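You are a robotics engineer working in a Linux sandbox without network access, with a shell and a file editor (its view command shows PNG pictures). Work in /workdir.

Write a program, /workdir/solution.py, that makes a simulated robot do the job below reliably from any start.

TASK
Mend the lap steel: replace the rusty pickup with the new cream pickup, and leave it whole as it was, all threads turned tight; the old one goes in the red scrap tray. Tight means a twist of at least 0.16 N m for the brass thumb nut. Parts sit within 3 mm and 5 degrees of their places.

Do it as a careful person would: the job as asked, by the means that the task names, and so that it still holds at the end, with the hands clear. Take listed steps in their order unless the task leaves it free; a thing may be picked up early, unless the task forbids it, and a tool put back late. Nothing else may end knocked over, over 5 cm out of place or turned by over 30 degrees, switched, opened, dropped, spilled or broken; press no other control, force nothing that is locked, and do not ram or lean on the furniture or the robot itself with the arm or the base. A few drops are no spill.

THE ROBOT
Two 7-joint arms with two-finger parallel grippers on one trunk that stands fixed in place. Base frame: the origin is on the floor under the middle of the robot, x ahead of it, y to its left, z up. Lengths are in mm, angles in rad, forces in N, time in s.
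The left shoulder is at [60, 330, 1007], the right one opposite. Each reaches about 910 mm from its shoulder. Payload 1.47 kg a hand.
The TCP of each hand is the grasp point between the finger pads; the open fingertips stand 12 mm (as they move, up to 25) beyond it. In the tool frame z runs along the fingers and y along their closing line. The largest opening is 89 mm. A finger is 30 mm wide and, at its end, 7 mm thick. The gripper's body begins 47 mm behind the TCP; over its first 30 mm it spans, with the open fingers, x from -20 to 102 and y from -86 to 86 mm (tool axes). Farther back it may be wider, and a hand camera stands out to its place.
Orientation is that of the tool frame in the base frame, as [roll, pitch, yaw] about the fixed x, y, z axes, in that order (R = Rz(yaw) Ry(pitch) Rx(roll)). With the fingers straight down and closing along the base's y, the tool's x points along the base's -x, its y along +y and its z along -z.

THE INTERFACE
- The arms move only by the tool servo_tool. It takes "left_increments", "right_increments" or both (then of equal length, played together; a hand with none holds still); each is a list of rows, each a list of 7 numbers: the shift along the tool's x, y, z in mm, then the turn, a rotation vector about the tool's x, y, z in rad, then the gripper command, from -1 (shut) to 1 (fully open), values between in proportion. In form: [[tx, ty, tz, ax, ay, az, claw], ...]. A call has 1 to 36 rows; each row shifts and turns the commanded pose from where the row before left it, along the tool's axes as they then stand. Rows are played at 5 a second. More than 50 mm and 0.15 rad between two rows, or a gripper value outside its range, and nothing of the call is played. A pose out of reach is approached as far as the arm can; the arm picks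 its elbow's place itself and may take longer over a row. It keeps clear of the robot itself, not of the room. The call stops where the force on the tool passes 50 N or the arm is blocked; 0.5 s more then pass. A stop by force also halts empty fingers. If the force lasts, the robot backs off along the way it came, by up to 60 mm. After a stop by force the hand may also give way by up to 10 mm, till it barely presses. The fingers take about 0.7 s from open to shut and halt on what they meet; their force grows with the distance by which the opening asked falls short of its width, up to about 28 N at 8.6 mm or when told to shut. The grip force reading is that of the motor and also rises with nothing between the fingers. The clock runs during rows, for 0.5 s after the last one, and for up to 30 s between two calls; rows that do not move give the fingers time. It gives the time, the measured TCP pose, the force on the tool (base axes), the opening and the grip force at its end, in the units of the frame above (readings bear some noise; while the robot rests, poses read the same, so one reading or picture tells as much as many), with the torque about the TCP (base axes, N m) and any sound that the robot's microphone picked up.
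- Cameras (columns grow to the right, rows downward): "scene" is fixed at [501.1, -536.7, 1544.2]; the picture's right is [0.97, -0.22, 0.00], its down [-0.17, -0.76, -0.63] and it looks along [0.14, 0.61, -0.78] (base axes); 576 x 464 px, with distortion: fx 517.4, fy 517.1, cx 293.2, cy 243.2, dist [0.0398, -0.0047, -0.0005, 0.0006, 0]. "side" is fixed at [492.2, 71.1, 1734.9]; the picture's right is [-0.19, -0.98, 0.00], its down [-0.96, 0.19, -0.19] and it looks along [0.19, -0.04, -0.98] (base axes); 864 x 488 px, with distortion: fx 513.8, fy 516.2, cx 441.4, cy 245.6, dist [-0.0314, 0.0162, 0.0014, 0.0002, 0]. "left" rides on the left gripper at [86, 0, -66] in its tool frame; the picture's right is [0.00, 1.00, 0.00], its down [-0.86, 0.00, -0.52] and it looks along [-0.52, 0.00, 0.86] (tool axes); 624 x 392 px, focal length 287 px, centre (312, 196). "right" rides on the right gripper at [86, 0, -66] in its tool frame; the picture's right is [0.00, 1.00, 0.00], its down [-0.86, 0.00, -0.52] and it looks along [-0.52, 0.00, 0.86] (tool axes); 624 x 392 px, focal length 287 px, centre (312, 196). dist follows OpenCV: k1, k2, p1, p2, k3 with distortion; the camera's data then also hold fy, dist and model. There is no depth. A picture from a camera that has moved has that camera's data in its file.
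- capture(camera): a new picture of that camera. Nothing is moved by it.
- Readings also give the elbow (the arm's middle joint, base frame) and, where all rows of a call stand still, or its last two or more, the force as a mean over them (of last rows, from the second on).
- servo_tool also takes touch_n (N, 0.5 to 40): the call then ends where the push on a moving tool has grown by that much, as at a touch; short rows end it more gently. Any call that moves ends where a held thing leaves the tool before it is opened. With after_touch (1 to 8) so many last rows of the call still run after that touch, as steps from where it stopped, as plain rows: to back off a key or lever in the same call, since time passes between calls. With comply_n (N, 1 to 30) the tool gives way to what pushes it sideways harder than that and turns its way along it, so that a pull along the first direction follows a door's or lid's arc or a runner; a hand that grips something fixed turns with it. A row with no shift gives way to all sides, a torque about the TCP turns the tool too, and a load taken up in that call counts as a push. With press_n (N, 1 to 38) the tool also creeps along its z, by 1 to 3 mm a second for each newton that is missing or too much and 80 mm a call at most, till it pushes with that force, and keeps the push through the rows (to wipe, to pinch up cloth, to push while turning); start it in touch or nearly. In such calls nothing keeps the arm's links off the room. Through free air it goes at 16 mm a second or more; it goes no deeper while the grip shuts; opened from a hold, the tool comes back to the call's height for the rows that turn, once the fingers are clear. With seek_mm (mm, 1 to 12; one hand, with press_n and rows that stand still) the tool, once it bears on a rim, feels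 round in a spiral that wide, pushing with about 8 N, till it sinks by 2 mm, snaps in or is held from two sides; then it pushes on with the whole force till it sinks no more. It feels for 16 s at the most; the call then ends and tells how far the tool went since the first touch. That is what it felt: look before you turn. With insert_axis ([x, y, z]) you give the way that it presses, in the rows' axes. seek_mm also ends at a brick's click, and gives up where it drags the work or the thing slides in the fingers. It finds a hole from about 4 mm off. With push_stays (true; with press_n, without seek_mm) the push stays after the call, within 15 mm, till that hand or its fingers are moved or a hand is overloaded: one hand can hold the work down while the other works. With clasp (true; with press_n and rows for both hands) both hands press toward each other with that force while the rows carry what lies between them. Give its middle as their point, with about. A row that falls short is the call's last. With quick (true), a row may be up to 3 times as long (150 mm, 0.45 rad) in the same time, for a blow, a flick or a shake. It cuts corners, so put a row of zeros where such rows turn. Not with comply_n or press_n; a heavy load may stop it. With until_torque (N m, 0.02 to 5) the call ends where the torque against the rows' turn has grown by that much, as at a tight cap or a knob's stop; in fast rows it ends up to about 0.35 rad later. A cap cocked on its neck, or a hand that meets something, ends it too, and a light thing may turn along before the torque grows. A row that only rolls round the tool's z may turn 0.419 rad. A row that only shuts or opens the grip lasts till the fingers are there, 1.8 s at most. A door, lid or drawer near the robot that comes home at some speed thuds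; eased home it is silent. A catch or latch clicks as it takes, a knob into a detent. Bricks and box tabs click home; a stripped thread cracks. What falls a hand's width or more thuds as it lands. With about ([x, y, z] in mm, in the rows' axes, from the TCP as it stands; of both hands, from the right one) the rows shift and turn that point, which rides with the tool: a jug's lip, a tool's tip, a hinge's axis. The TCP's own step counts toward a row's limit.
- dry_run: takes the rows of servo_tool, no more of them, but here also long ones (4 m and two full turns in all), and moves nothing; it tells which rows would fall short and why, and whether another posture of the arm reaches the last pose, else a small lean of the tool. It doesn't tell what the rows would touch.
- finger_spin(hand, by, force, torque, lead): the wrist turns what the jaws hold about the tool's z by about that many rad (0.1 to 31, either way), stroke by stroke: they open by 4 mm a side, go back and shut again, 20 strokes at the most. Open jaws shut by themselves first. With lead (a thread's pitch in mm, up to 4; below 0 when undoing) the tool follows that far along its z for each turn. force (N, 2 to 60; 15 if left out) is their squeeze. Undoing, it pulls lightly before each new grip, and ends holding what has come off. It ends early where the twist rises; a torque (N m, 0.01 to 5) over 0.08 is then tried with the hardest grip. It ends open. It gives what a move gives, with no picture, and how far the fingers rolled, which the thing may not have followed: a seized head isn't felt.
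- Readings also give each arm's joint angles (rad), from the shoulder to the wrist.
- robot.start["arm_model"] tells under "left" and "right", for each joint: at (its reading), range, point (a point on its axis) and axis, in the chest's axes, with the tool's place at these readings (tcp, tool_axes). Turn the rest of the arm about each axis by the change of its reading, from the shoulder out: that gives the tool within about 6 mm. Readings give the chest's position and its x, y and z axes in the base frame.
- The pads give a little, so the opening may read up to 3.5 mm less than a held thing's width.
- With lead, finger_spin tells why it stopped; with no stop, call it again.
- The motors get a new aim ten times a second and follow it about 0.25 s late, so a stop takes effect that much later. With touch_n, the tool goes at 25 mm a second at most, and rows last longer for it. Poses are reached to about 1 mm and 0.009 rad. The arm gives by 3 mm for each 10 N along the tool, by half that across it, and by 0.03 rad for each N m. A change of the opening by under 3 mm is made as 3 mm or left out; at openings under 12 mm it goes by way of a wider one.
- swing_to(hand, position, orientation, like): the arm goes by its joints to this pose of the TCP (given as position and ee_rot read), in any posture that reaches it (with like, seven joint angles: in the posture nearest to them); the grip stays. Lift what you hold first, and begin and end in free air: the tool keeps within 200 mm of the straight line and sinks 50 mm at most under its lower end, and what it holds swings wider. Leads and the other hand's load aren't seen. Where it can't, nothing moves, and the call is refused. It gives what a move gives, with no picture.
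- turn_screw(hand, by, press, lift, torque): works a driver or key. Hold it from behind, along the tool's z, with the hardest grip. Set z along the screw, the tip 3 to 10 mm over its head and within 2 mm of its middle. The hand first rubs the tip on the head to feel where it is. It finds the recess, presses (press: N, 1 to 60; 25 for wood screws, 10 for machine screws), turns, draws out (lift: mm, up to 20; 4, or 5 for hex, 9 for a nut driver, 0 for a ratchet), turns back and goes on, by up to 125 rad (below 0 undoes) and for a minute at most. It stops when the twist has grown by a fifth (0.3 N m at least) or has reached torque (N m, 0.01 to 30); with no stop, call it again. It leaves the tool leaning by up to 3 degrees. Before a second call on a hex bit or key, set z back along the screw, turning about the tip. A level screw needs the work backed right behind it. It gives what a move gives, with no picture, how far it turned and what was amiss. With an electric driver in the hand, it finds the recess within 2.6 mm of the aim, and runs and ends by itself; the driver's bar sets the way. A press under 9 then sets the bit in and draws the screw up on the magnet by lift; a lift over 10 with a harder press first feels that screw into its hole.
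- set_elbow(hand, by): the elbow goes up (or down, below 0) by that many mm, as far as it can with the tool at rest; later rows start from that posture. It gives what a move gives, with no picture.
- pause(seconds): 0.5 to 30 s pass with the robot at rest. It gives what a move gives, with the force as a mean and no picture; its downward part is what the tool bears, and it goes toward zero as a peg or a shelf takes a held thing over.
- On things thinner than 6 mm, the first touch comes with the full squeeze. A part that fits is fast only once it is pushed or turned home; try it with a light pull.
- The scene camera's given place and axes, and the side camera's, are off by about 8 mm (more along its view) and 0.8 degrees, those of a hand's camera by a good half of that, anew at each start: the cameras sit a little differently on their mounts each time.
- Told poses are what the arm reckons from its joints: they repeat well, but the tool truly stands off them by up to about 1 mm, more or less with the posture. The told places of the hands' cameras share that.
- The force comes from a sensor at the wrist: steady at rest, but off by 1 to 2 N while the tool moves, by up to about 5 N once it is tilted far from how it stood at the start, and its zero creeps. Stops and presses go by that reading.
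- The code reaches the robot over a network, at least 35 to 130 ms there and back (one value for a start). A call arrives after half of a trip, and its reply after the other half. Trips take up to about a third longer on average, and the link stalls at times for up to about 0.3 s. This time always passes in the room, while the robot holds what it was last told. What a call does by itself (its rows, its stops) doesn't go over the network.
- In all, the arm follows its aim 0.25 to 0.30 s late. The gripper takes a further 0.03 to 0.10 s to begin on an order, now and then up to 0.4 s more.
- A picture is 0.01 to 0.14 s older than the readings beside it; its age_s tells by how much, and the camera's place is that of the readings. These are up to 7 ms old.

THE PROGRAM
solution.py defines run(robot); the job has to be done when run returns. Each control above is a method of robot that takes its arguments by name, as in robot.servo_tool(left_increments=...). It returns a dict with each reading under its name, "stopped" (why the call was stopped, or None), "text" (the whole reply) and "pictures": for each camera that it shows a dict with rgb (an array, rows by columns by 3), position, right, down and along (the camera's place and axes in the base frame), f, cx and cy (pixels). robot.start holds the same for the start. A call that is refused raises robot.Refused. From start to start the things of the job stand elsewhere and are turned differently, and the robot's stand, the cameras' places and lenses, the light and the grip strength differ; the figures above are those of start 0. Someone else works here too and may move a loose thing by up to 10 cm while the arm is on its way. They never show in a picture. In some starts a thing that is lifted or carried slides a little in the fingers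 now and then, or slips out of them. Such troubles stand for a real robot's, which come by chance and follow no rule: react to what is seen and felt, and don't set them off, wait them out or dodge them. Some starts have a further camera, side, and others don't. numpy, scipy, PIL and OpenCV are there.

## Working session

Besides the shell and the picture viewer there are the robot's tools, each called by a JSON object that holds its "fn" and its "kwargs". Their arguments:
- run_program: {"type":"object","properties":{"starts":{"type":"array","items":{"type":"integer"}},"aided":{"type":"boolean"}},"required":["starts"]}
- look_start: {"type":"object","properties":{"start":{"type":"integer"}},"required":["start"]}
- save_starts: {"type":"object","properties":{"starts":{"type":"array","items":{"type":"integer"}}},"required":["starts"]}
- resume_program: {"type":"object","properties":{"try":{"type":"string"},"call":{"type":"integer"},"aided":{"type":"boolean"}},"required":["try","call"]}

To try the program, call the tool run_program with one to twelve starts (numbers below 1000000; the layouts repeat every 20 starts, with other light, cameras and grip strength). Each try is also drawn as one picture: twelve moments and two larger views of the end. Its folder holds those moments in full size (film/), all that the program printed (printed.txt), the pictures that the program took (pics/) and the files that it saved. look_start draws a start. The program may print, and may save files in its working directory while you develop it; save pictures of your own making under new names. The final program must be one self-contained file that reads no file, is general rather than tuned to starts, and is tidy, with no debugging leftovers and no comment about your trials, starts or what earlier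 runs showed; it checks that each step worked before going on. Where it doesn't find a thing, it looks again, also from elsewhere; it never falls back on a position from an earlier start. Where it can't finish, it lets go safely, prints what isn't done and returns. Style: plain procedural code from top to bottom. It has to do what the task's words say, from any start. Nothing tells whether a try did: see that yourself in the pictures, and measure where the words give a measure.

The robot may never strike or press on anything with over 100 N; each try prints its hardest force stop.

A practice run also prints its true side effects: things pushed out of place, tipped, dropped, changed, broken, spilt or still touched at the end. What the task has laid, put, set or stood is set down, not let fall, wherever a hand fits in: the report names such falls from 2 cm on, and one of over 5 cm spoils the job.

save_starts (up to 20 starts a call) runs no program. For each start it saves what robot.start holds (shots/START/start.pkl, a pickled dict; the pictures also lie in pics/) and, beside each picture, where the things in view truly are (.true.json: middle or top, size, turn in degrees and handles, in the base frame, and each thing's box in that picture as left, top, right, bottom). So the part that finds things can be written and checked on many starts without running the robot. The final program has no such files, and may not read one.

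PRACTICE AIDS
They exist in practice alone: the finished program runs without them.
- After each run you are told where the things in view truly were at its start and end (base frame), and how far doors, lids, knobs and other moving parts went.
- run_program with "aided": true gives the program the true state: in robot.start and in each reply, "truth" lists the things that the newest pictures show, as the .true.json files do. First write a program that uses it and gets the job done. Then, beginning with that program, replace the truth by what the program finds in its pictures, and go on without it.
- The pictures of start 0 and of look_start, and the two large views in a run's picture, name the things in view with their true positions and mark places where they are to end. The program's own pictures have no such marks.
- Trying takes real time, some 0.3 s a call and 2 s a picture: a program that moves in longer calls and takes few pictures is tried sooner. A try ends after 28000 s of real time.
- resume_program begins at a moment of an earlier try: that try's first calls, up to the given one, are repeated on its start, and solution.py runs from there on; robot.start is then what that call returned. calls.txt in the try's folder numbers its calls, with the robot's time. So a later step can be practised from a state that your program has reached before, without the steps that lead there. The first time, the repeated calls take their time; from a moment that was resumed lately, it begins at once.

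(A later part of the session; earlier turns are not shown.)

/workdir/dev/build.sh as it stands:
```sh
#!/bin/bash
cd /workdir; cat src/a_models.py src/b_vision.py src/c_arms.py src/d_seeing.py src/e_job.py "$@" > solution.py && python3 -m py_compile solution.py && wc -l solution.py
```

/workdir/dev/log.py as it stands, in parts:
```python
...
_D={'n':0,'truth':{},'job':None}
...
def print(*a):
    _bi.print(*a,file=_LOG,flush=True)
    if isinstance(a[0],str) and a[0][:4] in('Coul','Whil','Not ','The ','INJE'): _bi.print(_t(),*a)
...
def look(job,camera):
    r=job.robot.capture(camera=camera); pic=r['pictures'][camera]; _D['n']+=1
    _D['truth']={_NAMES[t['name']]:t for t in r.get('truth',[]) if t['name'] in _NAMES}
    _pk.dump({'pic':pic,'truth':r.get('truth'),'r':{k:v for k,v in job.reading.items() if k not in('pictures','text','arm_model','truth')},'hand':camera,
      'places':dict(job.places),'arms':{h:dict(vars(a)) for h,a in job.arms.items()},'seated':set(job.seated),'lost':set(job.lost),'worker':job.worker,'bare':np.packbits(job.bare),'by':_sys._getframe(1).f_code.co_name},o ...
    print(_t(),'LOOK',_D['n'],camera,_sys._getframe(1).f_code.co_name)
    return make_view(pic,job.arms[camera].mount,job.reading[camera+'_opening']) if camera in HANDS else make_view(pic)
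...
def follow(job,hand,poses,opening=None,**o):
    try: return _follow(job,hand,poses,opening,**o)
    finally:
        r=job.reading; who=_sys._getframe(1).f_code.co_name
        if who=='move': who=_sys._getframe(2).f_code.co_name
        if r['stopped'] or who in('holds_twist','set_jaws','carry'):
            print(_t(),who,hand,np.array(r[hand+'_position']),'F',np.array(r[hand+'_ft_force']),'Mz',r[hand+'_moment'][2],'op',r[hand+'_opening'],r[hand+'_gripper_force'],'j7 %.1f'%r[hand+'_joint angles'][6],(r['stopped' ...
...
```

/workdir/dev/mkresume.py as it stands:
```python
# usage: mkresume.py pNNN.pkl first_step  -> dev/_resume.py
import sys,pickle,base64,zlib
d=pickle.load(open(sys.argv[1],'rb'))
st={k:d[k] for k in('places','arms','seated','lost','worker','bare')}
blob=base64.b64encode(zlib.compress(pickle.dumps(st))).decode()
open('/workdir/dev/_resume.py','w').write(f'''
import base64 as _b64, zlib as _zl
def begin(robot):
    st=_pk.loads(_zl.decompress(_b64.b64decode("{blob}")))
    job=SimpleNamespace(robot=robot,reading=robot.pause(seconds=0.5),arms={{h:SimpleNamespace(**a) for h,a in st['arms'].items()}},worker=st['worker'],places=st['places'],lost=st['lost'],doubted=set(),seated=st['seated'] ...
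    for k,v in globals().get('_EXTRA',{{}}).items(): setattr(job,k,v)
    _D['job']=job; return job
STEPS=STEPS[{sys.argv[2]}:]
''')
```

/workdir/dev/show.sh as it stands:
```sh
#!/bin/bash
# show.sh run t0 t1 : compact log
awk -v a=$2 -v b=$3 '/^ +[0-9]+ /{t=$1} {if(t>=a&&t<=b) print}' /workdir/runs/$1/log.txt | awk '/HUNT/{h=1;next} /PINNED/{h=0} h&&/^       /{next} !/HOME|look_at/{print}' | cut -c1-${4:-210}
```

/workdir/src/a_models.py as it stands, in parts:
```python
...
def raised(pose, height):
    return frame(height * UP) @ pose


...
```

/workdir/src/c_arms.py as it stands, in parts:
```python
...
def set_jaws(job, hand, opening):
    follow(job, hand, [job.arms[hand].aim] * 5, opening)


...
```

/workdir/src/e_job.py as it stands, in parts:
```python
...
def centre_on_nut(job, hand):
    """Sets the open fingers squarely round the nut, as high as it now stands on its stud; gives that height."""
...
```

{"fn": "run_program", "kwargs": {"starts": [60,61,62,63,64,65,66,67,68,69,70,71], "aided": true}}

```text
start 60: the program ran to its end; ended at 632 s after 180 calls; force stops 0; side effects: none; picture: runs/029_start60/film.png
truly, at the start (base frame, mm): new cream pickup middle [594.0, -16.0, 751.0], turned 176.0 degrees; chrome hand rest middle [735.0, 200.0, 794.0], turned -90.0 degrees; brass thumb nut middle [671.0, 200.0, 803.0], turned -90.0 degrees; rusty pickup middle [735.0, 200.0, 783.0], turned -90.0 degrees; scrap top [595.0, -200.0, 744.0], turned -90.0 degrees; red scrap tray middle [595.0, -200.0, 755.0], turned -90.0 degrees; lap steel guitar middle [735.0, -82.0, 768.0], turned -90.0 degrees
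truly, at the end (base frame, mm): new cream pickup middle [735.0, 200.0, 783.0], turned -90.0 degrees; chrome hand rest middle [734.0, 200.0, 794.0], turned -90.0 degrees; brass thumb nut middle [671.0, 200.0, 803.0], turned -118.0 degrees; rusty pickup middle [595.0, -200.0, 755.0], turned 0.0 degrees; scrap top [595.0, -200.0, 744.0], turned -90.0 degrees; red scrap tray middle [595.0, -200.0, 755.0], turned -90.0 degrees
  628 The lap steel is mended.

start 61: the program ran to its end; ended at 650 s after 193 calls; force stops 0; side effects: none; picture: runs/029_start61/film.png
truly, at the start (base frame, mm): new cream pickup middle [569.0, -168.0, 751.0], turned -10.0 degrees; chrome hand rest middle [735.0, 100.0, 794.0], turned -90.0 degrees; brass thumb nut middle [671.0, 100.0, 803.0], turned -90.0 degrees; rusty pickup middle [735.0, 100.0, 783.0], turned -90.0 degrees; scrap top [595.0, -300.0, 744.0], turned -90.0 degrees; red scrap tray middle [595.0, -300.0, 755.0], turned -90.0 degrees
truly, at the end (base frame, mm): new cream pickup middle [735.0, 100.0, 783.0], turned 90.0 degrees; chrome hand rest middle [736.0, 100.0, 794.0], turned -90.0 degrees; brass thumb nut middle [671.0, 100.0, 803.0], turned -115.0 degrees; rusty pickup middle [595.0, -300.0, 755.0], turned 0.0 degrees; scrap top [595.0, -300.0, 744.0], turned -90.0 degrees; red scrap tray middle [595.0, -300.0, 755.0], turned -90.0 degrees
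  376 Could not yet fit the new pickup: the new pickup slipped from the fingers.
  646 The lap steel is mended.

start 62: the program ran to its end; ended at 605 s after 172 calls; force stops 0; side effects: none; picture: runs/029_start62/film.png
truly, at the start (base frame, mm): new cream pickup middle [591.0, 121.0, 751.0], turned 144.0 degrees; chrome hand rest middle [735.0, 200.0, 794.0], turned -90.0 degrees; brass thumb nut middle [671.0, 200.0, 803.0], turned -90.0 degrees; rusty pickup middle [735.0, 200.0, 783.0], turned -90.0 degrees; scrap top [595.0, -200.0, 744.0], turned -90.0 degrees; red scrap tray middle [595.0, -200.0, 755.0], turned -90.0 degrees
truly, at the end (base frame, mm): new cream pickup middle [736.0, 201.0, 783.0], turned 90.0 degrees; chrome hand rest middle [736.0, 201.0, 794.0], turned -90.0 degrees; brass thumb nut middle [672.0, 201.0, 803.0], turned -116.0 degrees; rusty pickup middle [595.0, -200.0, 755.0], turned 0.0 degrees; scrap top [595.0, -200.0, 744.0], turned -90.0 degrees; red scrap tray middle [595.0, -200.0, 755.0], turned -90.0 degrees
  600 The lap steel is mended.

start 63: the program ran to its end; ended at 713 s after 213 calls; force stops 0; side effects: none; picture: runs/029_start63/film.png
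truly, at the start (base frame, mm): new cream pickup middle [558.0, 149.0, 751.0], turned -78.0 degrees; chrome hand rest middle [735.0, 200.0, 794.0], turned -90.0 degrees; brass thumb nut middle [671.0, 200.0, 803.0], turned -90.0 degrees; rusty pickup middle [735.0, 200.0, 783.0], turned -90.0 degrees; scrap top [595.0, -200.0, 744.0], turned -90.0 degrees; red scrap tray middle [595.0, -200.0, 755.0], turned -90.0 degrees; lap steel guitar middle [735.0, -82.0, 768.0], turned -90.0 degrees
truly, at the end (base frame, mm): new cream pickup middle [735.0, 200.0, 783.0], turned -90.0 degrees; chrome hand rest middle [736.0, 200.0, 794.0], turned -90.0 degrees; brass thumb nut middle [671.0, 200.0, 803.0], turned 63.0 degrees; rusty pickup middle [595.0, -200.0, 755.0], turned 0.0 degrees; scrap top [595.0, -200.0, 744.0], turned -90.0 degrees; red scrap tray middle [595.0, -200.0, 755.0], turned -90.0 degrees
  324 Could not yet put the old pickup in the tray: the old pickup slipped from the fingers.
  355 Could not yet put the old pickup in the tray: the fingers met something on the way to the old pickup.
  701 The lap steel is mended.

start 64: the program ran to its end; ended at 565 s after 156 calls; force stops 0; side effects: none; picture: runs/029_start64/film.png
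truly, at the start (base frame, mm): new cream pickup middle [585.0, 177.0, 751.0], turned -111.0 degrees; chrome hand rest middle [735.0, 300.0, 794.0], turned -90.0 degrees; brass thumb nut middle [671.0, 300.0, 803.0], turned -90.0 degrees; rusty pickup middle [735.0, 300.0, 783.0], turned -90.0 degrees; scrap top [595.0, -100.0, 744.0], turned -90.0 degrees; red scrap tray middle [595.0, -100.0, 755.0], turned -90.0 degrees; lap steel guitar middle [735.0, 18.0, 768.0], turned -90.0 degrees
truly, at the end (base frame, mm): new cream pickup middle [735.0, 301.0, 783.0], turned -90.0 degrees; chrome hand rest middle [735.0, 301.0, 794.0], turned -90.0 degrees; brass thumb nut middle [671.0, 301.0, 803.0], turned -114.0 degrees; rusty pickup middle [596.0, -102.0, 755.0], turned -180.0 degrees; scrap top [595.0, -100.0, 744.0], turned -90.0 degrees; leaflet middle [948.0, 368.0, 873.0], turned -87.0 degrees
  560 The lap steel is mended.

start 65: the program ran to its end; ended at 559 s after 153 calls; force stops 0; side effects: none; picture: runs/029_start65/film.png
truly, at the start (base frame, mm): new cream pickup middle [574.0, 178.0, 751.0], turned 2.0 degrees; chrome hand rest middle [735.0, 250.0, 794.0], turned -90.0 degrees; brass thumb nut middle [671.0, 250.0, 803.0], turned -90.0 degrees; rusty pickup middle [735.0, 250.0, 783.0], turned -90.0 degrees; scrap top [595.0, -150.0, 744.0], turned -90.0 degrees; red scrap tray middle [595.0, -150.0, 755.0], turned -90.0 degrees
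truly, at the end (base frame, mm): new cream pickup middle [735.0, 249.0, 783.0], turned 90.0 degrees; chrome hand rest middle [735.0, 249.0, 794.0], turned -90.0 degrees; brass thumb nut middle [671.0, 249.0, 803.0], turned -6.0 degrees; rusty pickup middle [596.0, -152.0, 755.0], turned -180.0 degrees; scrap top [595.0, -150.0, 744.0], turned -90.0 degrees; red scrap tray middle [595.0, -150.0, 755.0], turned -90.0 degrees
  555 The lap steel is mended.

start 66: the program ran to its end; ended at 617 s after 174 calls; force stops 0; side effects: none; picture: runs/029_start66/film.png
truly, at the start (base frame, mm): new cream pickup middle [558.0, -8.0, 751.0], turned 100.0 degrees; chrome hand rest middle [735.0, 200.0, 794.0], turned -90.0 degrees; brass thumb nut middle [671.0, 200.0, 803.0], turned -90.0 degrees; rusty pickup middle [735.0, 200.0, 783.0], turned -90.0 degrees; scrap top [595.0, -200.0, 744.0], turned -90.0 degrees; red scrap tray middle [595.0, -200.0, 755.0], turned -90.0 degrees
truly, at the end (base frame, mm): new cream pickup middle [734.0, 199.0, 783.0], turned 90.0 degrees; chrome hand rest middle [735.0, 199.0, 794.0], turned -90.0 degrees; brass thumb nut middle [671.0, 199.0, 803.0], turned 63.0 degrees; rusty pickup middle [595.0, -197.0, 755.0], turned 0.0 degrees; scrap top [595.0, -200.0, 744.0], turned -90.0 degrees; red scrap tray middle [595.0, -200.0, 755.0], turned -90.0 degrees
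  614 The lap steel is mended.

start 67: the program ran to its end; ended at 815 s after 205 calls; force stops 0; side effects: none; picture: runs/029_start67/film.png
truly, at the start (base frame, mm): new cream pickup middle [550.0, -34.0, 751.0], turned 178.0 degrees; chrome hand rest middle [735.0, 200.0, 794.0], turned -90.0 degrees; brass thumb nut middle [671.0, 200.0, 803.0], turned -90.0 degrees; rusty pickup middle [735.0, 200.0, 783.0], turned -90.0 degrees; scrap top [595.0, -200.0, 744.0], turned -90.0 degrees; red scrap tray middle [595.0, -200.0, 755.0], turned -90.0 degrees; lap steel guitar middle [735.0, -82.0, 768.0], turned -90.0 degrees
truly, at the end (base frame, mm): new cream pickup middle [734.0, 198.0, 783.0], turned -90.0 degrees; chrome hand rest middle [733.0, 199.0, 794.0], turned -90.0 degrees; brass thumb nut middle [669.0, 199.0, 803.0], turned -173.0 degrees; rusty pickup middle [594.0, -198.0, 755.0], turned 0.0 degrees; scrap top [595.0, -200.0, 744.0], turned -90.0 degrees; red scrap tray middle [595.0, -200.0, 755.0], turned -90.0 degrees
  811 The lap steel is mended.

start 68: the program ran to its end; ended at 665 s after 201 calls; force stops 0; side effects: none; picture: runs/029_start68/film.png
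truly, at the start (base frame, mm): new cream pickup middle [585.0, 116.0, 751.0], turned -42.0 degrees; chrome hand rest middle [735.0, 150.0, 794.0], turned -90.0 degrees; brass thumb nut middle [671.0, 150.0, 803.0], turned -90.0 degrees; rusty pickup middle [735.0, 150.0, 783.0], turned -90.0 degrees; scrap top [595.0, -250.0, 744.0], turned -90.0 degrees; red scrap tray middle [595.0, -250.0, 755.0], turned -90.0 degrees; lap steel guitar middle [735.0, -132.0, 768.0], turned -90.0 degrees
truly, at the end (base frame, mm): new cream pickup middle [735.0, 150.0, 783.0], turned -90.0 degrees; chrome hand rest middle [735.0, 150.0, 794.0], turned -90.0 degrees; brass thumb nut middle [671.0, 150.0, 803.0], turned -123.0 degrees; rusty pickup middle [596.0, -249.0, 755.0], turned 0.0 degrees; scrap top [595.0, -250.0, 744.0], turned -90.0 degrees; red scrap tray middle [595.0, -250.0, 755.0], turned -90.0 degrees
  303 Could not yet put the old pickup in the tray: the old pickup slipped from the fingers.
  661 The lap steel is mended.

start 69: the program ran to its end; ended at 670 s after 191 calls; force stops 0; side effects: none; picture: runs/029_start69/film.png
truly, at the start (base frame, mm): new cream pickup middle [556.0, 56.0, 751.0], turned 34.0 degrees; chrome hand rest middle [735.0, 200.0, 794.0], turned -90.0 degrees; brass thumb nut middle [671.0, 200.0, 803.0], turned -90.0 degrees; rusty pickup middle [735.0, 200.0, 783.0], turned -90.0 degrees; scrap top [595.0, -200.0, 744.0], turned -90.0 degrees; red scrap tray middle [595.0, -200.0, 755.0], turned -90.0 degrees; lap steel guitar middle [735.0, -82.0, 768.0], turned -90.0 degrees
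truly, at the end (base frame, mm): new cream pickup middle [735.0, 199.0, 783.0], turned 90.0 degrees; chrome hand rest middle [735.0, 199.0, 794.0], turned -90.0 degrees; brass thumb nut middle [671.0, 199.0, 803.0], turned 65.0 degrees; rusty pickup middle [595.0, -198.0, 755.0], turned 0.0 degrees; scrap top [595.0, -200.0, 744.0], turned -90.0 degrees; red scrap tray middle [595.0, -200.0, 755.0], turned -90.0 degrees
  666 The lap steel is mended.

start 70: the program ran to its end; ended at 697 s after 213 calls; force stops 0; side effects: none; picture: runs/029_start70/film.png
truly, at the start (base frame, mm): new cream pickup middle [554.0, 128.0, 751.0], turned -34.0 degrees; chrome hand rest middle [735.0, 200.0, 794.0], turned -90.0 degrees; brass thumb nut middle [671.0, 200.0, 803.0], turned -90.0 degrees; rusty pickup middle [735.0, 200.0, 783.0], turned -90.0 degrees; scrap top [595.0, -200.0, 744.0], turned -90.0 degrees; red scrap tray middle [595.0, -200.0, 755.0], turned -90.0 degrees
truly, at the end (base frame, mm): new cream pickup middle [734.0, 200.0, 783.0], turned -90.0 degrees; chrome hand rest middle [734.0, 200.0, 794.0], turned -90.0 degrees; brass thumb nut middle [670.0, 200.0, 803.0], turned 64.0 degrees; rusty pickup middle [596.0, -197.0, 755.0], turned 0.0 degrees; scrap top [595.0, -200.0, 744.0], turned -90.0 degrees; red scrap tray middle [595.0, -200.0, 755.0], turned -90.0 degrees
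  318 Could not yet put the old pickup in the tray: the old pickup slipped from the fingers.
  420 Could not yet fit the new pickup: the fingers missed the new pickup.
  693 The lap steel is mended.

start 71: the program ran to its end; ended at 747 s after 221 calls; force stops 0; side effects: none; picture: runs/029_start71/film.png
truly, at the start (base frame, mm): new cream pickup middle [574.0, -128.0, 751.0], turned -173.0 degrees; chrome hand rest middle [735.0, 100.0, 794.0], turned -90.0 degrees; brass thumb nut middle [671.0, 100.0, 803.0], turned -90.0 degrees; rusty pickup middle [735.0, 100.0, 783.0], turned -90.0 degrees; scrap top [595.0, -300.0, 744.0], turned -90.0 degrees; red scrap tray middle [595.0, -300.0, 755.0], turned -90.0 degrees
truly, at the end (base frame, mm): new cream pickup middle [735.0, 100.0, 783.0], turned -90.0 degrees; chrome hand rest middle [736.0, 100.0, 794.0], turned -90.0 degrees; brass thumb nut middle [671.0, 100.0, 803.0], turned 56.0 degrees; rusty pickup middle [595.0, -298.0, 755.0], turned 0.0 degrees; scrap top [595.0, -300.0, 744.0], turned -90.0 degrees; red scrap tray middle [595.0, -300.0, 755.0], turned -90.0 degrees
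  307 Could not yet take the nut off: the nut slipped from the fingers.
  351 Could not yet take the nut off: the nut slipped from the fingers.
  743 The lap steel is mended.
```

```bash
cd /workdir; dev/show.sh 029_start63 315 400 190; echo ------; dev/show.sh 029_start70 400 450 190
```

```text
  318 set_jaws left [735.7 199.7 808.8] F [-0.6  0.  -0.2] Mz 0.0 op 24.1 27.8 j7 0.2  
  321 carry left [736.4 172.3 829. ] F [-0.1  0.1 -1.4] Mz -0.02 op 24.1 27.8 j7 0.2  
  324 carry left [671.3 172.5 829.3] F [0.7 0.  0.9] Mz -0.02 op 0.0 18.2 j7 0.3 stopped in row 9 (left hand): the held thing left the tool; the commanded pose is now the measured one 
Could not yet put the old pickup in the tray: the old pickup slipped from the fingers.
  326 set_jaws left [671.3 172.5 829.2] F [-0.2 -0.1 -0.7] Mz -0.01 op 41.2 0.0 j7 0.3  
  341 PINNED old pickup (array([687.5, 172.1, 793.9]), np.float64(0.0)) ([686.0, 172.0, 793.0], 0)
  341 SQUARE right old pickup None
  341 SQUARE left old pickup None
  341 ANYGRIP old pickup [687.4 172.1 782.6   0.1  -0.1 179.4] left [682.5 172.2 816.6 179.9   0.   -0.6] 24 0.2s
  352 LOOK 22 left approach
       fit old pickup [686.8 172.2 781.3   0.1  -0.1 179.4] moved 1.4 sup 0.96 merit 158 marks 1.00 col 0.96 | true [686.0, 172.0, 782.0] -90.0 0
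  355 approach left [681.5 172.6 816.4] F [0.1 0.  0.3] Mz -0.01 op 41.2 0.0 j7 0.3 stopped in row 6 (left hand): the force on the tool changed  
Could not yet put the old pickup in the tray: the fingers met something on the way to the old pickup.
  371 PINNED old pickup (array([687.4, 172.1, 793.8]), np.float64(0.0)) ([686.0, 172.0, 793.0], 0)
  371 SQUARE right old pickup None
  371 SQUARE left old pickup None
  371 ANYGRIP old pickup [687.4 172.1 782.4  -0.1   0.  179.5] left [ 682.4  172.1  816.5 -179.9    0.    -0.5] 24 0.2s
  383 LOOK 26 left approach
       fit old pickup [686.9 172.3 781.5  -0.   -0.  179.5] moved 1.0 sup 0.97 merit 163 marks 1.00 col 0.96 | true [686.0, 172.0, 782.0] -90.0 0
  388 set_jaws left [682.  172.2 815.5] F [-0.3  0.1 -0.3] Mz 0.01 op 24.1 28.6 j7 0.3  
  394 carry left [591.9  74.1 814.2] F [-0.2  0.5 -1.4] Mz 0.0 op 24.1 27.5 j7 0.1  
  394 LOOK 27 left put_on_table
       fit old pickup [596.1  72.4 780.3   0.4  -0.  154.3] moved 0.7 sup 0.99 merit 143 marks 1.00 col 0.94 | true [596.0, 72.0, 780.0] -115.0 0
       fit old pickup [595.9  72.5 780.1   0.5  -0.1 154.4] moved 1.0 sup 0.99 merit 142 marks 1.00 col 0.94 | true [596.0, 72.0, 780.0] -115.0 0
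  400 lower left [592.9  73.5 773.5] F [ 0.   0.2 -0.3] Mz -0.01 op 24.1 28.1 j7 0.1 stopped in row 13 (left hand): the force on the tool changed 
  400 LOWER old pickup gap -1.0 aside [ 0.7 -0.5]
------
  403 lower right [ 596.1 -198.8  780.1] F [0.1 0.  0.4] Mz 0.01 op 24.0 28.2 j7 -1.0 stopped in row 13 (right hand): the force on the tool change 
  403 LOWER old pickup gap -2.5 aside [0.4 0.8]
  404 set_jaws right [ 596.1 -198.8  780.1] F [0.1 0.  0.1] Mz 0.01 op 41.1 0.0 j7 -1.0  
  406 LOOK 28 right release
       fit tray [ 596.1 -200.2  740.4    0.    -0.1   90.1] moved 0.2 sup 0.83 merit 145 marks -1.00 col 0.75 | true [595.0, -200.0, 740.0] -90.0 0
       fit old pickup [ 596.9 -198.5  741.8   -0.1    0.    90. ] moved 1.0 sup 0.99 merit 170 marks 0.98 col 0.92 | true [596.0, -197.0, 744.0] 0.0 0
  406 STEP fit the new pickup
  406 SQUARE left new pickup [  0.    0.   36.5 180.    0.    0. ]
  406 SQUARE right new pickup None
  415 LOOK 29 left approach
       fit new pickup [553.4 130.2 739.6   0.   -0.   56.3] moved 4.9 sup 0.97 merit 150 marks 0.92 col 0.92 | true [552.0, 140.0, 740.0] -33.0 0
  420 set_jaws left [553.4 130.8 775.8] F [ 0.5 -0.3  0.1] Mz 0.0 op 0.0 18.2 j7 1.5  
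Could not yet fit the new pickup: the fingers missed the new pickup.
  422 set_jaws left [553.4 130.8 775.8] F [ 0.5 -0.3 -0.1] Mz -0.01 op 40.8 0.0 j7 1.5  
  441 PINNED new pickup (array([544.3, 196.8, 750.8]), np.float64(0.0)) ([545.0, 195.0, 751.0], 0)
  441 SQUARE left new pickup [  0.    0.   36.5 180.    0.    0. ]
  441 SQUARE right new pickup None
```

```bash
cd /workdir && dev/show.sh 029_start67 0 900 190 | grep -v "fit guitar" | head -120
```

```text
    0 STEP find the guitar
       fit tray [ 595.5 -195.6  741.1   -0.     0.    90.3] moved 3.7 sup 1.00 merit 122 marks -1.00 col 0.84 | true [595.0, -200.0, 740.0] -90.0 0
       fit tray [ 590.4 -194.3  747.7    0.3   -0.5   90.3] moved 8.4 sup 0.96 merit 253 marks -1.00 col 0.90 | true [595.0, -200.0, 740.0] -90.0 0
       fit tray [ 595.3 -195.2  749.5    0.     0.    90.4] moved 8.4 sup 1.00 merit 251 marks -1.00 col 0.83 | true [595.0, -200.0, 740.0] -90.0 0
       fit tray [ 599.5 -202.   747.7   -0.2    0.4   90.4] moved 10.1 sup 1.00 merit 280 marks -1.00 col 0.89 | true [595.0, -200.0, 740.0] -90.0 0
   47 MOUNT [ 3.3 -0.7  9.1] [-5.2  1.2  0.1] tray [ 594.1 -199.2  740.     0.     0.    90.4] cost 4
   66 MOUNT [ 4.  -2.3 -8.4] [0.5 6.  1. ] guitar [735.3 199.6 782.   -0.   -0.   -0.1] cost 17
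   66 STEP take the nut off
   70 LOOK 9 left approach
   73 LOOK 10 left centre_on_nut
       fit nut [670.9 199.7 784.2  -0.4   0.   -0.2] moved 0.2 sup 0.86 merit 64 marks -1.00 col 0.75 | true [671.0, 200.0, 784.0] -90.0 0
  139 SPIN {'by': -31.0, 'lead': -1} [669.8 199.9 836.8 179.3   0.4 158.3] -15.533 op 35.6 None
  139 LOOK 11 left centre_on_nut
       fit nut [671.1 199.3 786.5   0.   -0.1  -0. ] moved 0.8 sup 0.97 merit 81 marks -1.00 col 0.85 | true [671.0, 199.0, 786.0] 80.0 0
  214 SPIN {'by': -27.318312366773206, 'lead': -1} [ 670.5  199.6  838.8 -179.9   -0.1  158.4] -15.708 op 35.6 None
  214 LOOK 12 left centre_on_nut
       fit nut [670.9 199.  789.   -0.    0.    0. ] moved 0.4 sup 0.94 merit 76 marks -1.00 col 0.85 | true [671.0, 199.0, 789.0] -100.0 0
  276 SPIN {'by': -12.26632913526723, 'lead': -1} [ 670.4  199.6  840.8 -179.6    0.   141.1] -12.27 op 35.6 None
  276 LOOK 13 left centre_on_nut
       fit nut [670.7 199.2 790.1   0.1   0.   -0. ] moved 0.3 sup 0.93 merit 73 marks -1.00 col 0.82 | true [670.0, 199.0, 790.0] -117.0 0
  279 set_jaws left [670.3 199.5 839.7] F [-2.3  0.5  0.4] Mz -0.01 op 23.5 28.2 j7 2.5  
  281 comes_away left [670.5 199.4 839.9] F [ 0.8 -0.6 -0.3] Mz -0.01 op 23.5 27.7 j7 2.5 stopped in row 4 (left hand): the force on the tool changed  
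  283 set_jaws left [670.5 199.3 839.9] F [ 0.  -0.3 -0.3] Mz -0.01 op 40.3 0.0 j7 2.5  
  283 LOOK 14 left centre_on_nut
       fit nut [670.7 199.1 789.9   0.1   0.    0. ] moved 0.6 sup 0.90 merit 69 marks -1.00 col 0.82 | true [670.0, 199.0, 790.0] -117.0 0
  327 SPIN {'by': -5.0, 'lead': -1} [669.7 199.2 839.8 179.7  -0.4  65.4] -4.992 op 35.6 None
  327 LOOK 15 left centre_on_nut
       fit nut [669.9 198.7 790.4   0.1   0.3   0.1] moved 0.3 sup 0.88 merit 65 marks -1.00 col 0.76 | true [670.0, 199.0, 790.0] 136.0 0
  330 set_jaws left [669.7 198.9 840. ] F [-1.5  0.4  0. ] Mz -0.01 op 24.1 27.7 j7 1.3  
  331 comes_away left [670.  199.  840.1] F [-1.3  0.4  0.5] Mz 0.0 op 24.1 27.7 j7 1.3 stopped in row 5 (left hand): the force on the tool changed  
  333 set_jaws left [670. 199. 840.] F [0.1 0.1 0.2] Mz -0.01 op 40.9 0.0 j7 1.3  
  333 LOOK 16 left centre_on_nut
       fit nut [669.9 198.7 790.4   0.    0.3  -0. ] moved 0.3 sup 0.91 merit 70 marks -1.00 col 0.76 | true [670.0, 199.0, 790.0] 135.0 0
  377 SPIN {'by': -6.744483627398374, 'lead': -1} [670.9 199.  840.6 180.    0.2  15.4] -1.798 op 35.6 it turns too hard, or the strokes slip, at about 0.38 N m
  377 LOOK 17 left centre_on_nut
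       fit nut [670.7 198.5 790.7  -0.4  -0.1   0.1] moved 0.3 sup 0.93 merit 74 marks -1.00 col 0.81 | true [671.0, 199.0, 790.0] 135.0 0
  380 set_jaws left [670.5 198.8 840.5] F [-2.5  1.1  0.9] Mz 0.02 op 23.5 28.0 j7 0.5  
  382 comes_away left [671.  198.8 841.9] F [0.7 0.1 0. ] Mz -0.01 op 23.5 27.7 j7 0.5 stopped in row 6 (left hand): the force on the tool changed  
  384 set_jaws left [671.  198.8 841.4] F [ 0.4 -0.2  0.1] Mz 0.0 op 40.9 0.1 j7 0.5  
  384 LOOK 18 left centre_on_nut
       fit nut [670.9 198.5 790.7  -0.5  -0.1   0.1] moved 0.3 sup 0.88 merit 66 marks -1.00 col 0.78 | true [670.0, 199.0, 790.0] 134.0 0
  410 SPIN {'by': -5.0, 'lead': -1} [ 670.9  199.4  839.7 -179.7   -0.3  121.1] -4.992 op 35.6 None
  410 LOOK 19 left centre_on_nut
       fit nut [670.9 198.3 790.4  -0.    0.1  -0.1] moved 0.3 sup 0.94 merit 76 marks -1.00 col 0.79 | true [671.0, 199.0, 790.0] 62.0 0
  413 set_jaws left [671.  198.6 839.7] F [-0.8 -0.8  0.6] Mz 0.0 op 23.5 27.9 j7 2.2  
  415 comes_away left [671.1 198.7 839.9] F [ 0.3 -0.3  0. ] Mz -0.01 op 23.5 28.4 j7 2.2 stopped in row 5 (left hand): the force on the tool changed  
  417 set_jaws left [671.  198.7 839.8] F [ 0.1 -0.2  0. ] Mz -0.01 op 40.9 0.1 j7 2.2  
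  417 LOOK 20 left centre_on_nut
       fit nut [671.  198.4 790.1   0.1   0.   -0.1] moved 0.3 sup 0.95 merit 78 marks -1.00 col 0.80 | true [671.0, 199.0, 790.0] 62.0 0
  448 SPIN {'by': -5.0, 'lead': -1} [670.1 198.8 845.4 179.8   0.4  46.7] -4.992 op 23.5 it has come off its thread and is still held
  454 carry left [577.8 287.6 829.6] F [ 0.  -0.4 -0.6] Mz -0.01 op 23.5 27.8 j7 0.0  
  454 LOOK 21 left put_on_table
       fit nut [577.4 287.3 779.5  -0.2   0.4  -4.2] moved 1.0 sup 0.98 merit 51 marks -1.00 col 0.89 | true [578.0, 287.0, 780.0] -62.0 0
       fit nut [576.2 287.5 778.2  -0.2   0.2  -4.2] moved 2.8 sup 0.96 merit 50 marks -1.00 col 0.90 | true [578.0, 287.0, 780.0] -62.0 0
  461 lower left [578.6 287.8 789.9] F [ 0.2 -0.5  0. ] Mz 0.0 op 23.5 27.8 j7 0.0 stopped in row 13 (left hand): the force on the tool changed 
  461 LOWER nut gap -0.6 aside [ 0.2 -0.2]
  462 set_jaws left [578.6 287.8 789.8] F [ 0.  -0.6  0. ] Mz 0.0 op 40.9 0.1 j7 0.0  
  464 LOOK 22 left release
       fit nut [578.6 287.1 739.4  -0.1   0.4  -4.6] moved 0.9 sup 0.95 merit 55 marks -1.00 col 0.80 | true [579.0, 287.0, 740.0] -62.0 0
  464 STEP take the hand rest off
  464 SQUARE left hand rest [  0.    0.   33.7 180.   -2.9   0. ]
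  464 SQUARE right hand rest None
  469 LOOK 23 left approach
  475 set_jaws left [735.2 199.3 815.1] F [-0.1 -0.5  0.4] Mz -0.01 op 35.6 27.7 j7 0.2  
  480 carry left [735.  114.4 824.4] F [ 0.2 -0.3 -1. ] Mz 0.0 op 35.6 28.1 j7 0.3  
  480 LOOK 24 left put_into
       fit hand rest [734.1 113.8 792.    0.   -0.6  -0.1] moved 1.4 sup 0.96 merit 163 marks 0.71 col 0.95 | true [734.0, 114.0, 792.0] -90.0 0
       fit hand rest [733.6 113.7 791.2  -0.1   0.1   0. ] moved 1.6 sup 0.96 merit 179 marks 0.65 col 0.96 | true [734.0, 114.0, 792.0] -90.0 0
  484 lower left [736.7 114.4 815.6] F [-0.2 -0.5  1. ] Mz 0.01 op 35.6 28.3 j7 0.3 stopped in row 11 (left hand): the force on the tool changed 
  484 LOWER hand rest gap 0.7 aside [ 0.5 -0.4]
  486 set_jaws left [736.2 114.7 815.3] F [ 0.  -0.7  0. ] Mz 0.0 op 52.9 0.1 j7 0.3  
  487 LOOK 25 left release
       fit hand rest [735.8 113.9 782.2   0.1  -0.4  -0. ] moved 0.7 sup 0.95 merit 195 marks 0.79 col 0.96 | true [736.0, 114.0, 782.0] -90.0 0
  487 STEP put the old pickup in the tray
  487 SQUARE right old pickup None
  487 SQUARE left old pickup None
  487 ANYGRIP old pickup [735.1 198.8 771.7  -0.1  -0.   -0.1] left [735.1 198.9 808.4 179.9  -0.   -0.1] 24 0.2s
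  491 LOOK 26 left approach
  496 set_jaws left [734.7 198.9 808.1] F [-0.2 -0.6  0. ] Mz 0.0 op 24.1 28.1 j7 0.2  
  499 carry left [734.4 171.1 827.5] F [ 0.1 -0.2 -0.8] Mz -0.01 op 24.1 28.3 j7 0.2  
  503 carry left [604.  170.5 827.4] F [ 0.2 -0.2 -0.9] Mz 0.0 op 24.1 28.0 j7 0.3  
  505 carry left [578.  144.8 816.5] F [ 0.  -0.3 -1.1] Mz -0.01 op 24.1 27.8 j7 0.0  
  505 LOOK 27 left put_on_table
       fit old pickup [577.6 144.7 780.    0.2   0.4 -19.9] moved 0.7 sup 0.98 merit 122 marks 0.97 col 0.94 | true [578.0, 144.0, 780.0] -110.0 1
       fit old pickup [577.  145.  779.4   0.3   0.6 -19.9] moved 1.5 sup 0.98 merit 122 marks 0.97 col 0.94 | true [578.0, 144.0, 780.0] -110.0 1
  511 lower left [578.6 143.7 776.2] F [ 0.4 -0.6 -0.1] Mz 0.0 op 24.1 27.9 j7 0.1 stopped in row 11 (left hand): the force on the tool changed 
  511 LOWER old pickup gap -0.8 aside [ 0.2 -0. ]
  513 set_jaws left [578.6 143.7 776.2] F [ 0.2 -0.6 -0.1] Mz 0.0 op 41.2 0.1 j7 0.1  
  515 LOOK 28 left release
       fit old pickup [578.3 143.6 738.8   0.2  -0.1 -19.6] moved 0.7 sup 0.94 merit 140 marks 1.00 col 0.91 | true [579.0, 143.0, 740.0] -110.0 0
  515 SQUARE right old pickup [  0.    0.   36.5 180.    0.    0. ]
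  515 SQUARE left old pickup None
  526 LOOK 29 right approach
       fit old pickup [576.4 144.6 738.2   0.2  -0.1 -19.2] moved 2.2 sup 0.98 merit 169 marks 1.00 col 0.91 | true [579.0, 143.0, 740.0] -110.0 0
  532 set_jaws right [575.9 144.5 775.5] F [ 0.  -0.1  0. ] Mz 0.01 op 24.1 28.2 j7 1.1  
  542 carry right [ 594.1 -199.   816.3] F [ 0.3  0.1 -0.9] Mz 0.02 op 24.1 27.9 j7 -1.1  
  542 LOOK 30 right put_into
       fit old pickup [ 593.3 -198.5  778.8    0.1    0.6   90.7] moved 1.0 sup 1.00 merit 149 marks 1.00 col 0.93 | true [594.0, -198.0, 781.0] 0.0 0
       fit old pickup [ 593.3 -198.4  778.9    0.     0.6   90.8] moved 1.0 sup 1.00 merit 149 marks 1.00 col 0.93 | true [594.0, -198.0, 781.0] 0.0 0
       fit tray [ 594.1 -199.5  740.3    0.     0.    90.3] moved 0.4 sup 0.95 merit 195 marks -1.00 col 0.86 | true [595.0, -200.0, 740.0] -90.0 0
  548 lower right [ 593.5 -199.8  779.6] F [ 0.5 -0.1  0.2] Mz 0.02 op 24.1 28.1 j7 -1.1 stopped in row 12 (right hand): the force on the tool change 
  548 LOWER old pickup gap -2.0 aside [-0.6  0.4]
  550 set_jaws right [ 593.4 -199.8  779.6] F [ 0.2 -0.2  0.1] Mz 0.02 op 41.2 0.1 j7 -1.1  
  552 LOOK 31 right release
       fit tray [ 594.5 -199.   740.1   -0.    -0.1   90.6] moved 0.6 sup 0.92 merit 197 marks -1.00 col 0.74 | true [595.0, -200.0, 740.0] -90.0 0
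       fit old pickup [ 592.9 -198.6  742.3   -0.1    0.2   90.2] moved 0.8 sup 1.00 merit 179 marks 1.00 col 0.92 | true [594.0, -198.0, 744.0] 0.0 0
  552 STEP fit the new pickup
  552 SQUARE left new pickup [  0.    0.   36.5 180.    0.    0. ]
  552 SQUARE right new pickup None
  563 LOOK 32 left approach
       fit new pickup [549.8 -33.9 739.7  -0.   -0.  -92. ] moved 4.1 sup 1.00 merit 161 marks 1.00 col 0.97 | true [550.0, -34.0, 740.0] 178.0 0
  568 set_jaws left [549.7 -34.2 776.1] F [ 0.5 -0.4 -0.2] Mz 0.0 op 24.1 28.0 j7 -0.8  
  575 carry left [605.  171.7 815.5] F [ 0.3 -0.7 -1.1] Mz 0.0 op 24.1 27.3 j7 0.3  
  579 carry left [735.4 171.8 827.3] F [ 0.2 -0.6 -0.8] Mz -0.01 op 24.1 27.5 j7 0.2  
  581 carry left [734.7 198.9 827. ] F [ 0.2 -0.6 -0.7] Mz 0.0 op 24.1 27.8 j7 0.2  
  581 LOOK 33 left put_into
       fit new pickup [735.1 198.3 791.6  -0.4  -0.5   0. ] moved 0.6 sup 0.98 merit 122 marks 0.97 col 0.91 | true [735.0, 198.0, 791.0] -90.0 1
       fit new pickup [735.1 198.3 791.6  -0.5  -0.5   0. ] moved 0.6 sup 0.98 merit 122 marks 0.97 col 0.91 | true [735.0, 198.0, 791.0] -90.0 1
  586 lower left [735.7 198.7 808.2] F [ 0.2 -0.6  0.4] Mz 0.0 op 24.1 27.6 j7 0.2 stopped in row 13 (left hand): the force on the tool changed 
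  586 LOWER new pickup gap -0.0 aside [ 0.7 -0. ]
```

```bash
cd /workdir && for f in runs/02[1-9]*/log.txt; do n=$(grep -c "'lead': -1" $f); c=$(grep -c comes_away $f); echo "$(dirname $f | cut -d/ -f2) spins=$n stuck=$c $(grep "'lead': -1" $f | awk '{printf "%s ", $1}') | $(grep "'lead': -1" $f | tail -1 | sed 's/.*op //' | cut -c1-40)"; done | awk '$2!="spins=0"' | column -t | cut -c1-150; grep -n "comes_away\|finger_spin" runs/029_start67/calls.txt | head; sed -n 28,45p runs/029_start67/calls.txt | cut -c1-200
```

```text
37:37 138.6 s finger_spin
40:40 214.0 s finger_spin
43:43 276.3 s finger_spin
51:51 326.7 s finger_spin
59:59 376.6 s finger_spin
67:67 410.1 s finger_spin
75:75 448.4 s finger_spin
185:185 640.0 s finger_spin
188:188 701.0 s finger_spin
191:191 762.7 s finger_spin
28 63.1 s capture
29 66.5 s servo_tool
30 66.6 s capture
31 69.6 s servo_tool
32 69.7 s capture
33 70.8 s servo_tool
34 72.7 s servo_tool
35 72.8 s capture
36 73.8 s servo_tool
37 138.6 s finger_spin
38 138.7 s capture
39 139.7 s servo_tool
40 214.0 s finger_spin
41 214.1 s capture
42 215.2 s servo_tool
43 276.3 s finger_spin
44 276.4 s capture
45 277.5 s servo_toolbash: column: command not found
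```

```bash
cd /workdir && for f in runs/02[1-9]*/log.txt; do n=$(grep -c "'lead': -1" $f); c=$(grep -c comes_away $f); echo "$(dirname $f | cut -d/ -f2) spins=$n stuck=$c $(grep "'lead': -1" $f | sed "s/.*'by': \(-[0-9]*\).*\] \(-[0-9.]*\) op.*/\1:\2/" | tr '\n' ' ') | $(grep "'lead': -1" $f | tail -1 | sed 's/.*op //' | cut -c1-30)"; done | awk '$2!="spins=0"' | cut -c1-170
```

```text
022_start12 spins=3 stuck=0 -31:-15.708 -23:-15.708 -7:-7.819  | 35.5 None
022_start14 spins=3 stuck=0 -31:-15.708 -24:-15.708 -8:-8.762  | 23.4 it has come off its threa
022_start15 spins=4 stuck=1 -31:-15.708 -23:-15.708 -10:-10.193 -5:-3.316  | 23.5 it has come off its threa
022_start16 spins=3 stuck=0 -31:-15.708 -26:-15.708 -12:-9.425  | 23.5 it has come off its threa
022_start17 spins=3 stuck=0 -31:-15.708 -23:-15.708 -7:-7.906  | 35.6 None
022_start2 spins=3 stuck=0 -31:-15.708 -27:-15.708 -12:-12.566  | 23.8 it has come off its threa
022_start4 spins=3 stuck=0 -31:-15.708 -24:-15.708 -9:-9.041  | 35.7 None
022_start7 spins=3 stuck=0 -31:-15.708 -25:-15.708 -10:-9.25  | 23.7 it has come off its threa
023_start16 spins=3 stuck=0 -31:-15.708 -27:-15.708 -11:-9.25  | 23.5 it has come off its threa
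023_start19 spins=3 stuck=0 -31:-15.708 -26:-15.708 -10:-9.425  | 23.4 it has come off its threa
023_start28 spins=3 stuck=0 -31:-15.533 -29:-15.708 -13:-10.856  | 35.6 None
023_start41 spins=3 stuck=0 -31:-15.533 -25:-15.708 -11:-9.425  | 24.0 it has come off its threa
023_start50 spins=3 stuck=0 -31:-15.708 -28:-15.533 -13:-12.566  | 23.6 it has come off its threa
023_start53 spins=3 stuck=0 -31:-15.708 -24:-15.708 -9:-9.128  | 35.7 None
024_start16 spins=3 stuck=0 -31:-15.533 -28:-15.708 -12:-9.425  | 23.5 it has come off its threa
024_start18 spins=3 stuck=0 -31:-15.533 -27:-15.708 -11:-9.425  | 24.0 it has come off its threa
024_start23 spins=3 stuck=0 -31:-15.708 -28:-15.533 -13:-13.596  | 35.7 None
024_start26 spins=3 stuck=0 -31:-15.708 -24:-15.708 -9:-9.25  | 23.5 it has come off its threa
024_start28 spins=3 stuck=0 -31:-15.533 -29:-15.708 -14:-10.838  | 35.6 None
024_start41 spins=3 stuck=0 -31:-15.533 -26:-15.708 -11:-11.467  | 35.6 None
024_start44 spins=3 stuck=0 -31:-15.708 -28:-15.708 -13:-6.283  | 24.1 it has come off its threa
024_start59 spins=4 stuck=0 -31:-15.708 -24:-15.533 -10:-10.542 -8:-5.271  | 24.0 it has come off its threa
028_start11 spins=3 stuck=0 -31:-15.533 -25:-15.708 -10:-9.425  | 23.9 it has come off its threa
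028_start23 spins=3 stuck=0 -31:-15.708 -28:-15.708 -13:-10.647  | 35.7 None
028_start33 spins=4 stuck=0 -31:-15.708 -24:-15.708 -8:-8.255 -5:-4.992  | 35.5 None
028_start44 spins=4 stuck=0 -31:-15.708 -28:-15.708 -13:-13.212 -5:-2.443  | 24.1 it has come off its threa
028_start50 spins=3 stuck=0 -31:-15.708 -28:-15.533 -13:-12.566  | 23.6 it has come off its threa
028_start59 spins=3 stuck=0 -31:-15.708 -25:-15.533 -11:-9.425  | 23.7 it has come off its threa
029_start60 spins=3 stuck=0 -31:-15.708 -24:-15.708 -9:-9.058  | 23.5 it has come off its threa
029_start61 spins=3 stuck=0 -31:-15.533 -26:-15.708 -11:-9.425  | 24.0 it has come off its threa
029_start62 spins=3 stuck=0 -31:-15.708 -24:-15.708 -9:-9.425  | 23.7 it has come off its threa
029_start63 spins=3 stuck=0 -31:-15.708 -24:-15.533 -10:-10.891  | 23.5 it has come off its threa
029_start64 spins=3 stuck=0 -31:-15.708 -25:-15.708 -9:-9.425  | 24.0 it has come off its threa
029_start65 spins=3 stuck=0 -31:-15.708 -25:-15.708 -9:-6.283  | 23.5 it has come off its threa
029_start66 spins=3 stuck=0 -31:-15.708 -28:-15.533 -13:-12.566  | 23.8 it has come off its threa
029_start67 spins=7 stuck=4 -31:-15.533 -27:-15.708 -12:-12.27 -5:-4.992 -6:-1.798 -5:-4.992 -5:-4.992  | 23.5 it has come off its threa
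029_start68 spins=3 stuck=0 -31:-15.533 -27:-15.708 -12:-9.425  | 23.8 it has come off its threa
029_start69 spins=5 stuck=2 -31:-15.708 -24:-15.708 -8:-8.866 -5:-4.992 -5:-4.887  | 23.7 it has come off its threa
029_start70 spins=3 stuck=0 -31:-15.708 -24:-15.708 -9:-9.826  | 35.7 None
029_start71 spins=4 stuck=1 -31:-15.533 -26:-15.708 -11:-9.861 -5:-3.491  | 23.7 it has come off its threa
```

```bash
cd /workdir && for f in runs/02[1-9]*/log.txt; do awk -v f=$f '/STEP take the hand rest/{exit} /fit nut/{z=$5; t=$0; sub(/.*true/,"",t)} /set_jaws/&&/op 2[34]/{s=$0; sub(/.*\] F/,"F",s); sub(/op.*/,"",s); getline n; print f, z, t, s, (n ~ /comes_away/ ? "STUCK" : "ok")}' $f; done | cut -c6-
```

```text
022_start12/log.txt 790.6  [671.0, 200.0, 790.0] -3.0 0 F [-0.2  0.2  0.4] M [-0.01, -0.02, 0.0]  ok
022_start15/log.txt 789.5  [671.0, 201.0, 790.0] 91.0 0 F [0.  0.  0.2] M [-0.02, -0.01, -0.02]  STUCK
022_start16/log.txt 777.3  [519.0, 246.0, 740.0] -13.0 180 F [-0.1  0.2  0.4] M [-0.05, 0.03, -0.01]  ok
022_start16/log.txt 199.5  [537.0, 200.0, 740.0] -148.0 180 F [ 0.1 -0.3  1.9] M [-0.03, 0.0, -0.01]  ok
022_start17/log.txt 789.9  [671.0, 250.0, 790.0] 5.0 0 F [-0.4 -0.7  0.5] M [0.06, 0.0, 0.0]  ok
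022_start4/log.txt 789.6  [671.0, 300.0, 790.0] 68.0 0 F [0.1 0.1 0.6] M [-0.01, 0.01, 0.0]  ok
023_start28/log.txt 790.2  [672.0, 151.0, 790.0] 121.0 0 F [-0.2 -0.5  0.5] M [0.07, 0.0, 0.01]  ok
023_start53/log.txt 789.6  [671.0, 300.0, 790.0] 72.0 0 F [-0.5  0.2  0.5] M [-0.05, -0.07, -0.01]  ok
024_start23/log.txt 790.3  [671.0, 200.0, 790.0] -41.0 0 F [0.3 0.3 2.1] M [-0.05, -0.03, 0.0]  ok
024_start28/log.txt 789.8  [671.0, 150.0, 790.0] 122.0 0 F [-0.1 -0.3  0.8] M [0.03, -0.04, 0.01]  ok
024_start41/log.txt 790.4  [671.0, 100.0, 790.0] -167.0 0 F [ 0.2 -0.5 -0.1] M [0.06, 0.04, 0.0]  ok
029_start67/log.txt 790.1  [670.0, 199.0, 790.0] -117.0 0 F [-2.3  0.5  0.4] Mz -0.01  STUCK
029_start67/log.txt 790.4  [670.0, 199.0, 790.0] 136.0 0 F [-1.5  0.4  0. ] Mz -0.01  STUCK
029_start67/log.txt 790.7  [671.0, 199.0, 790.0] 135.0 0 F [-2.5  1.1  0.9] Mz 0.02  STUCK
029_start67/log.txt 790.4  [671.0, 199.0, 790.0] 62.0 0 F [-0.8 -0.8  0.6] Mz 0.0  STUCK
029_start69/log.txt 789.4  [670.0, 199.0, 790.0] 57.0 0 F [0.1 0.2 0.3] Mz 0.0  STUCK
029_start69/log.txt 789.8  [670.0, 199.0, 790.0] -17.0 0 F [-0.6  0.5  0.6] Mz -0.02  STUCK
029_start70/log.txt 790.1  [671.0, 200.0, 790.0] 112.0 0 F [0.4 1.1 0.5] Mz -0.01  ok
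029_start71/log.txt 789.9  [671.0, 100.0, 790.0] 77.0 0 F [-0.2 -0.8  0.3] Mz 0.01  STUCK
029_start71/log.txt 252.9  [586.0, 256.0, 740.0] -130.0 180 F [ 0.3 -0.1  0.2] Mz -0.02  ok
029_start71/log.txt 749.6  [557.0, 249.0, 735.0] -29.0 84 F [ 0.5 -0.3  0.2] Mz -0.02  ok
```

```bash
cd /workdir && python3 dev/mkresume.py runs/029_start67/p013.pkl 1 && cat > dev/x1.py <<'EOF'
def probe(job):
    hand='left'; centre_on_nut(job,hand); set_jaws(job,hand,0)
    for k in range(12):
        a=job.arms[hand].aim
        follow(job,hand,[raised(a,0.6)]*3)
        r=job.reading; print('The',r['left_position'],r['left_ft_force'],r['left_moment'],r['left_opening'])
        if r['left_ft_force'][2]<-11: break
    look(job,hand); print('The',_D['truth'].get('nut'))
STEPS=(('probe',probe),)
def go_home(job,hand): pass
EOF
dev/build.sh dev/log.py dev/_resume.py dev/x1.py
```

```text
1547 solution.py
```

{"fn": "resume_program", "kwargs": {"try": "029_start67", "call": 44, "aided": true}}

```text
start 67: the program ran to its end; ended at 298 s after 17 calls; force stops 0; side effects: ls nut is still touched; picture: runs/030_start67/film.png
truly, at the start (base frame, mm): new cream pickup middle [550.0, -34.0, 751.0], turned 178.0 degrees; chrome hand rest middle [735.0, 200.0, 794.0], turned -90.0 degrees; brass thumb nut middle [671.0, 200.0, 803.0], turned -90.0 degrees; rusty pickup middle [735.0, 200.0, 783.0], turned -90.0 degrees; scrap top [595.0, -200.0, 744.0], turned -90.0 degrees; red scrap tray middle [595.0, -200.0, 755.0], turned -90.0 degrees; lap steel guitar middle [735.0, -82.0, 768.0], turned -90.0 degrees
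truly, at the end (base frame, mm): new cream pickup middle [550.0, -34.0, 751.0], turned 178.0 degrees; chrome hand rest middle [734.0, 199.0, 794.0], turned -90.0 degrees; brass thumb nut middle [670.0, 199.0, 816.0], turned -117.0 degrees; rusty pickup middle [734.0, 199.0, 783.0], turned -90.0 degrees; scrap top [595.0, -200.0, 744.0], turned -90.0 degrees; lap steel guitar middle [735.0, -82.0, 768.0], turned -90.0 degrees; leaflet middle [980.0, 216.0, 873.0], turned -80.0 degrees; red scrap tray middle [595.0, -200.0, 755.0], turned -90.0 degrees
  298 The lap steel is mended.
```

```bash
cd /workdir && cat runs/030_start67/log.txt | cut -c1-220
```

```text
  278 STEP probe
  278 LOOK 1 left centre_on_nut
       fit guitar [734.4 199.  782.5   0.1   0.1   0. ] moved 0.3 sup 0.90 merit 469 marks 0.98 col 0.87 
       fit nut [670.6 199.  790.3   0.2   0.    0. ] moved 0.3 sup 0.89 merit 67 marks -1.00 col 0.82 | true [670.0, 199.0, 790.0] -117.0 0
  281 set_jaws left [671.1 198.9 839.7] F [ 0.2 -0.3 -0.1] Mz -0.02 op 23.5 28.5 j7 2.5  
The [671.1, 198.7, 840.2] [-0.2, -0.2, -0.1] [0.03, 0.0, -0.01] 23.5
The [670.8, 199.3, 841.1] [0.3, 0.1, -0.6] [-0.02, 0.06, -0.01] 23.5
The [670.8, 199.0, 842.1] [0.3, 0.2, -0.5] [-0.03, 0.05, -0.01] 23.5
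The [670.5, 199.1, 842.8] [0.4, 0.0, -0.5] [0.0, 0.07, -0.01] 23.5
The [670.5, 199.1, 842.8] [0.3, 0.1, -0.6] [-0.01, 0.06, -0.01] 23.5
The [670.8, 199.1, 843.8] [0.2, 0.1, -0.7] [-0.02, 0.05, -0.01] 23.5
The [671.1, 199.0, 844.5] [0.1, 0.0, -0.9] [0.0, 0.02, -0.01] 23.5
The [670.9, 199.0, 845.3] [0.4, 0.1, -0.7] [-0.01, 0.06, -0.01] 23.5
The [670.9, 199.0, 845.2] [0.2, 0.1, -0.7] [-0.02, 0.03, -0.01] 23.5
The [671.0, 199.1, 846.1] [0.2, 0.1, -0.5] [-0.02, 0.03, -0.01] 23.5
The [671.0, 199.0, 847.1] [0.2, 0.0, -0.4] [-0.01, 0.03, -0.01] 23.5
The [670.9, 199.1, 847.4] [0.0, 0.1, -0.5] [-0.02, 0.02, -0.02] 23.5
  298 LOOK 2 left probe
The {'name': 'brass thumb nut', 'centre': [670.0, 199.0, 816.0], 'size': [24.0, 24.0, 38.0], 'yaw': -117.0, 'tilt': 0, 'foot_top_z': [798.0, 835.0]}
The lap steel is mended.
  298 STEP clear the hands
  298 STEP clear the hands
```

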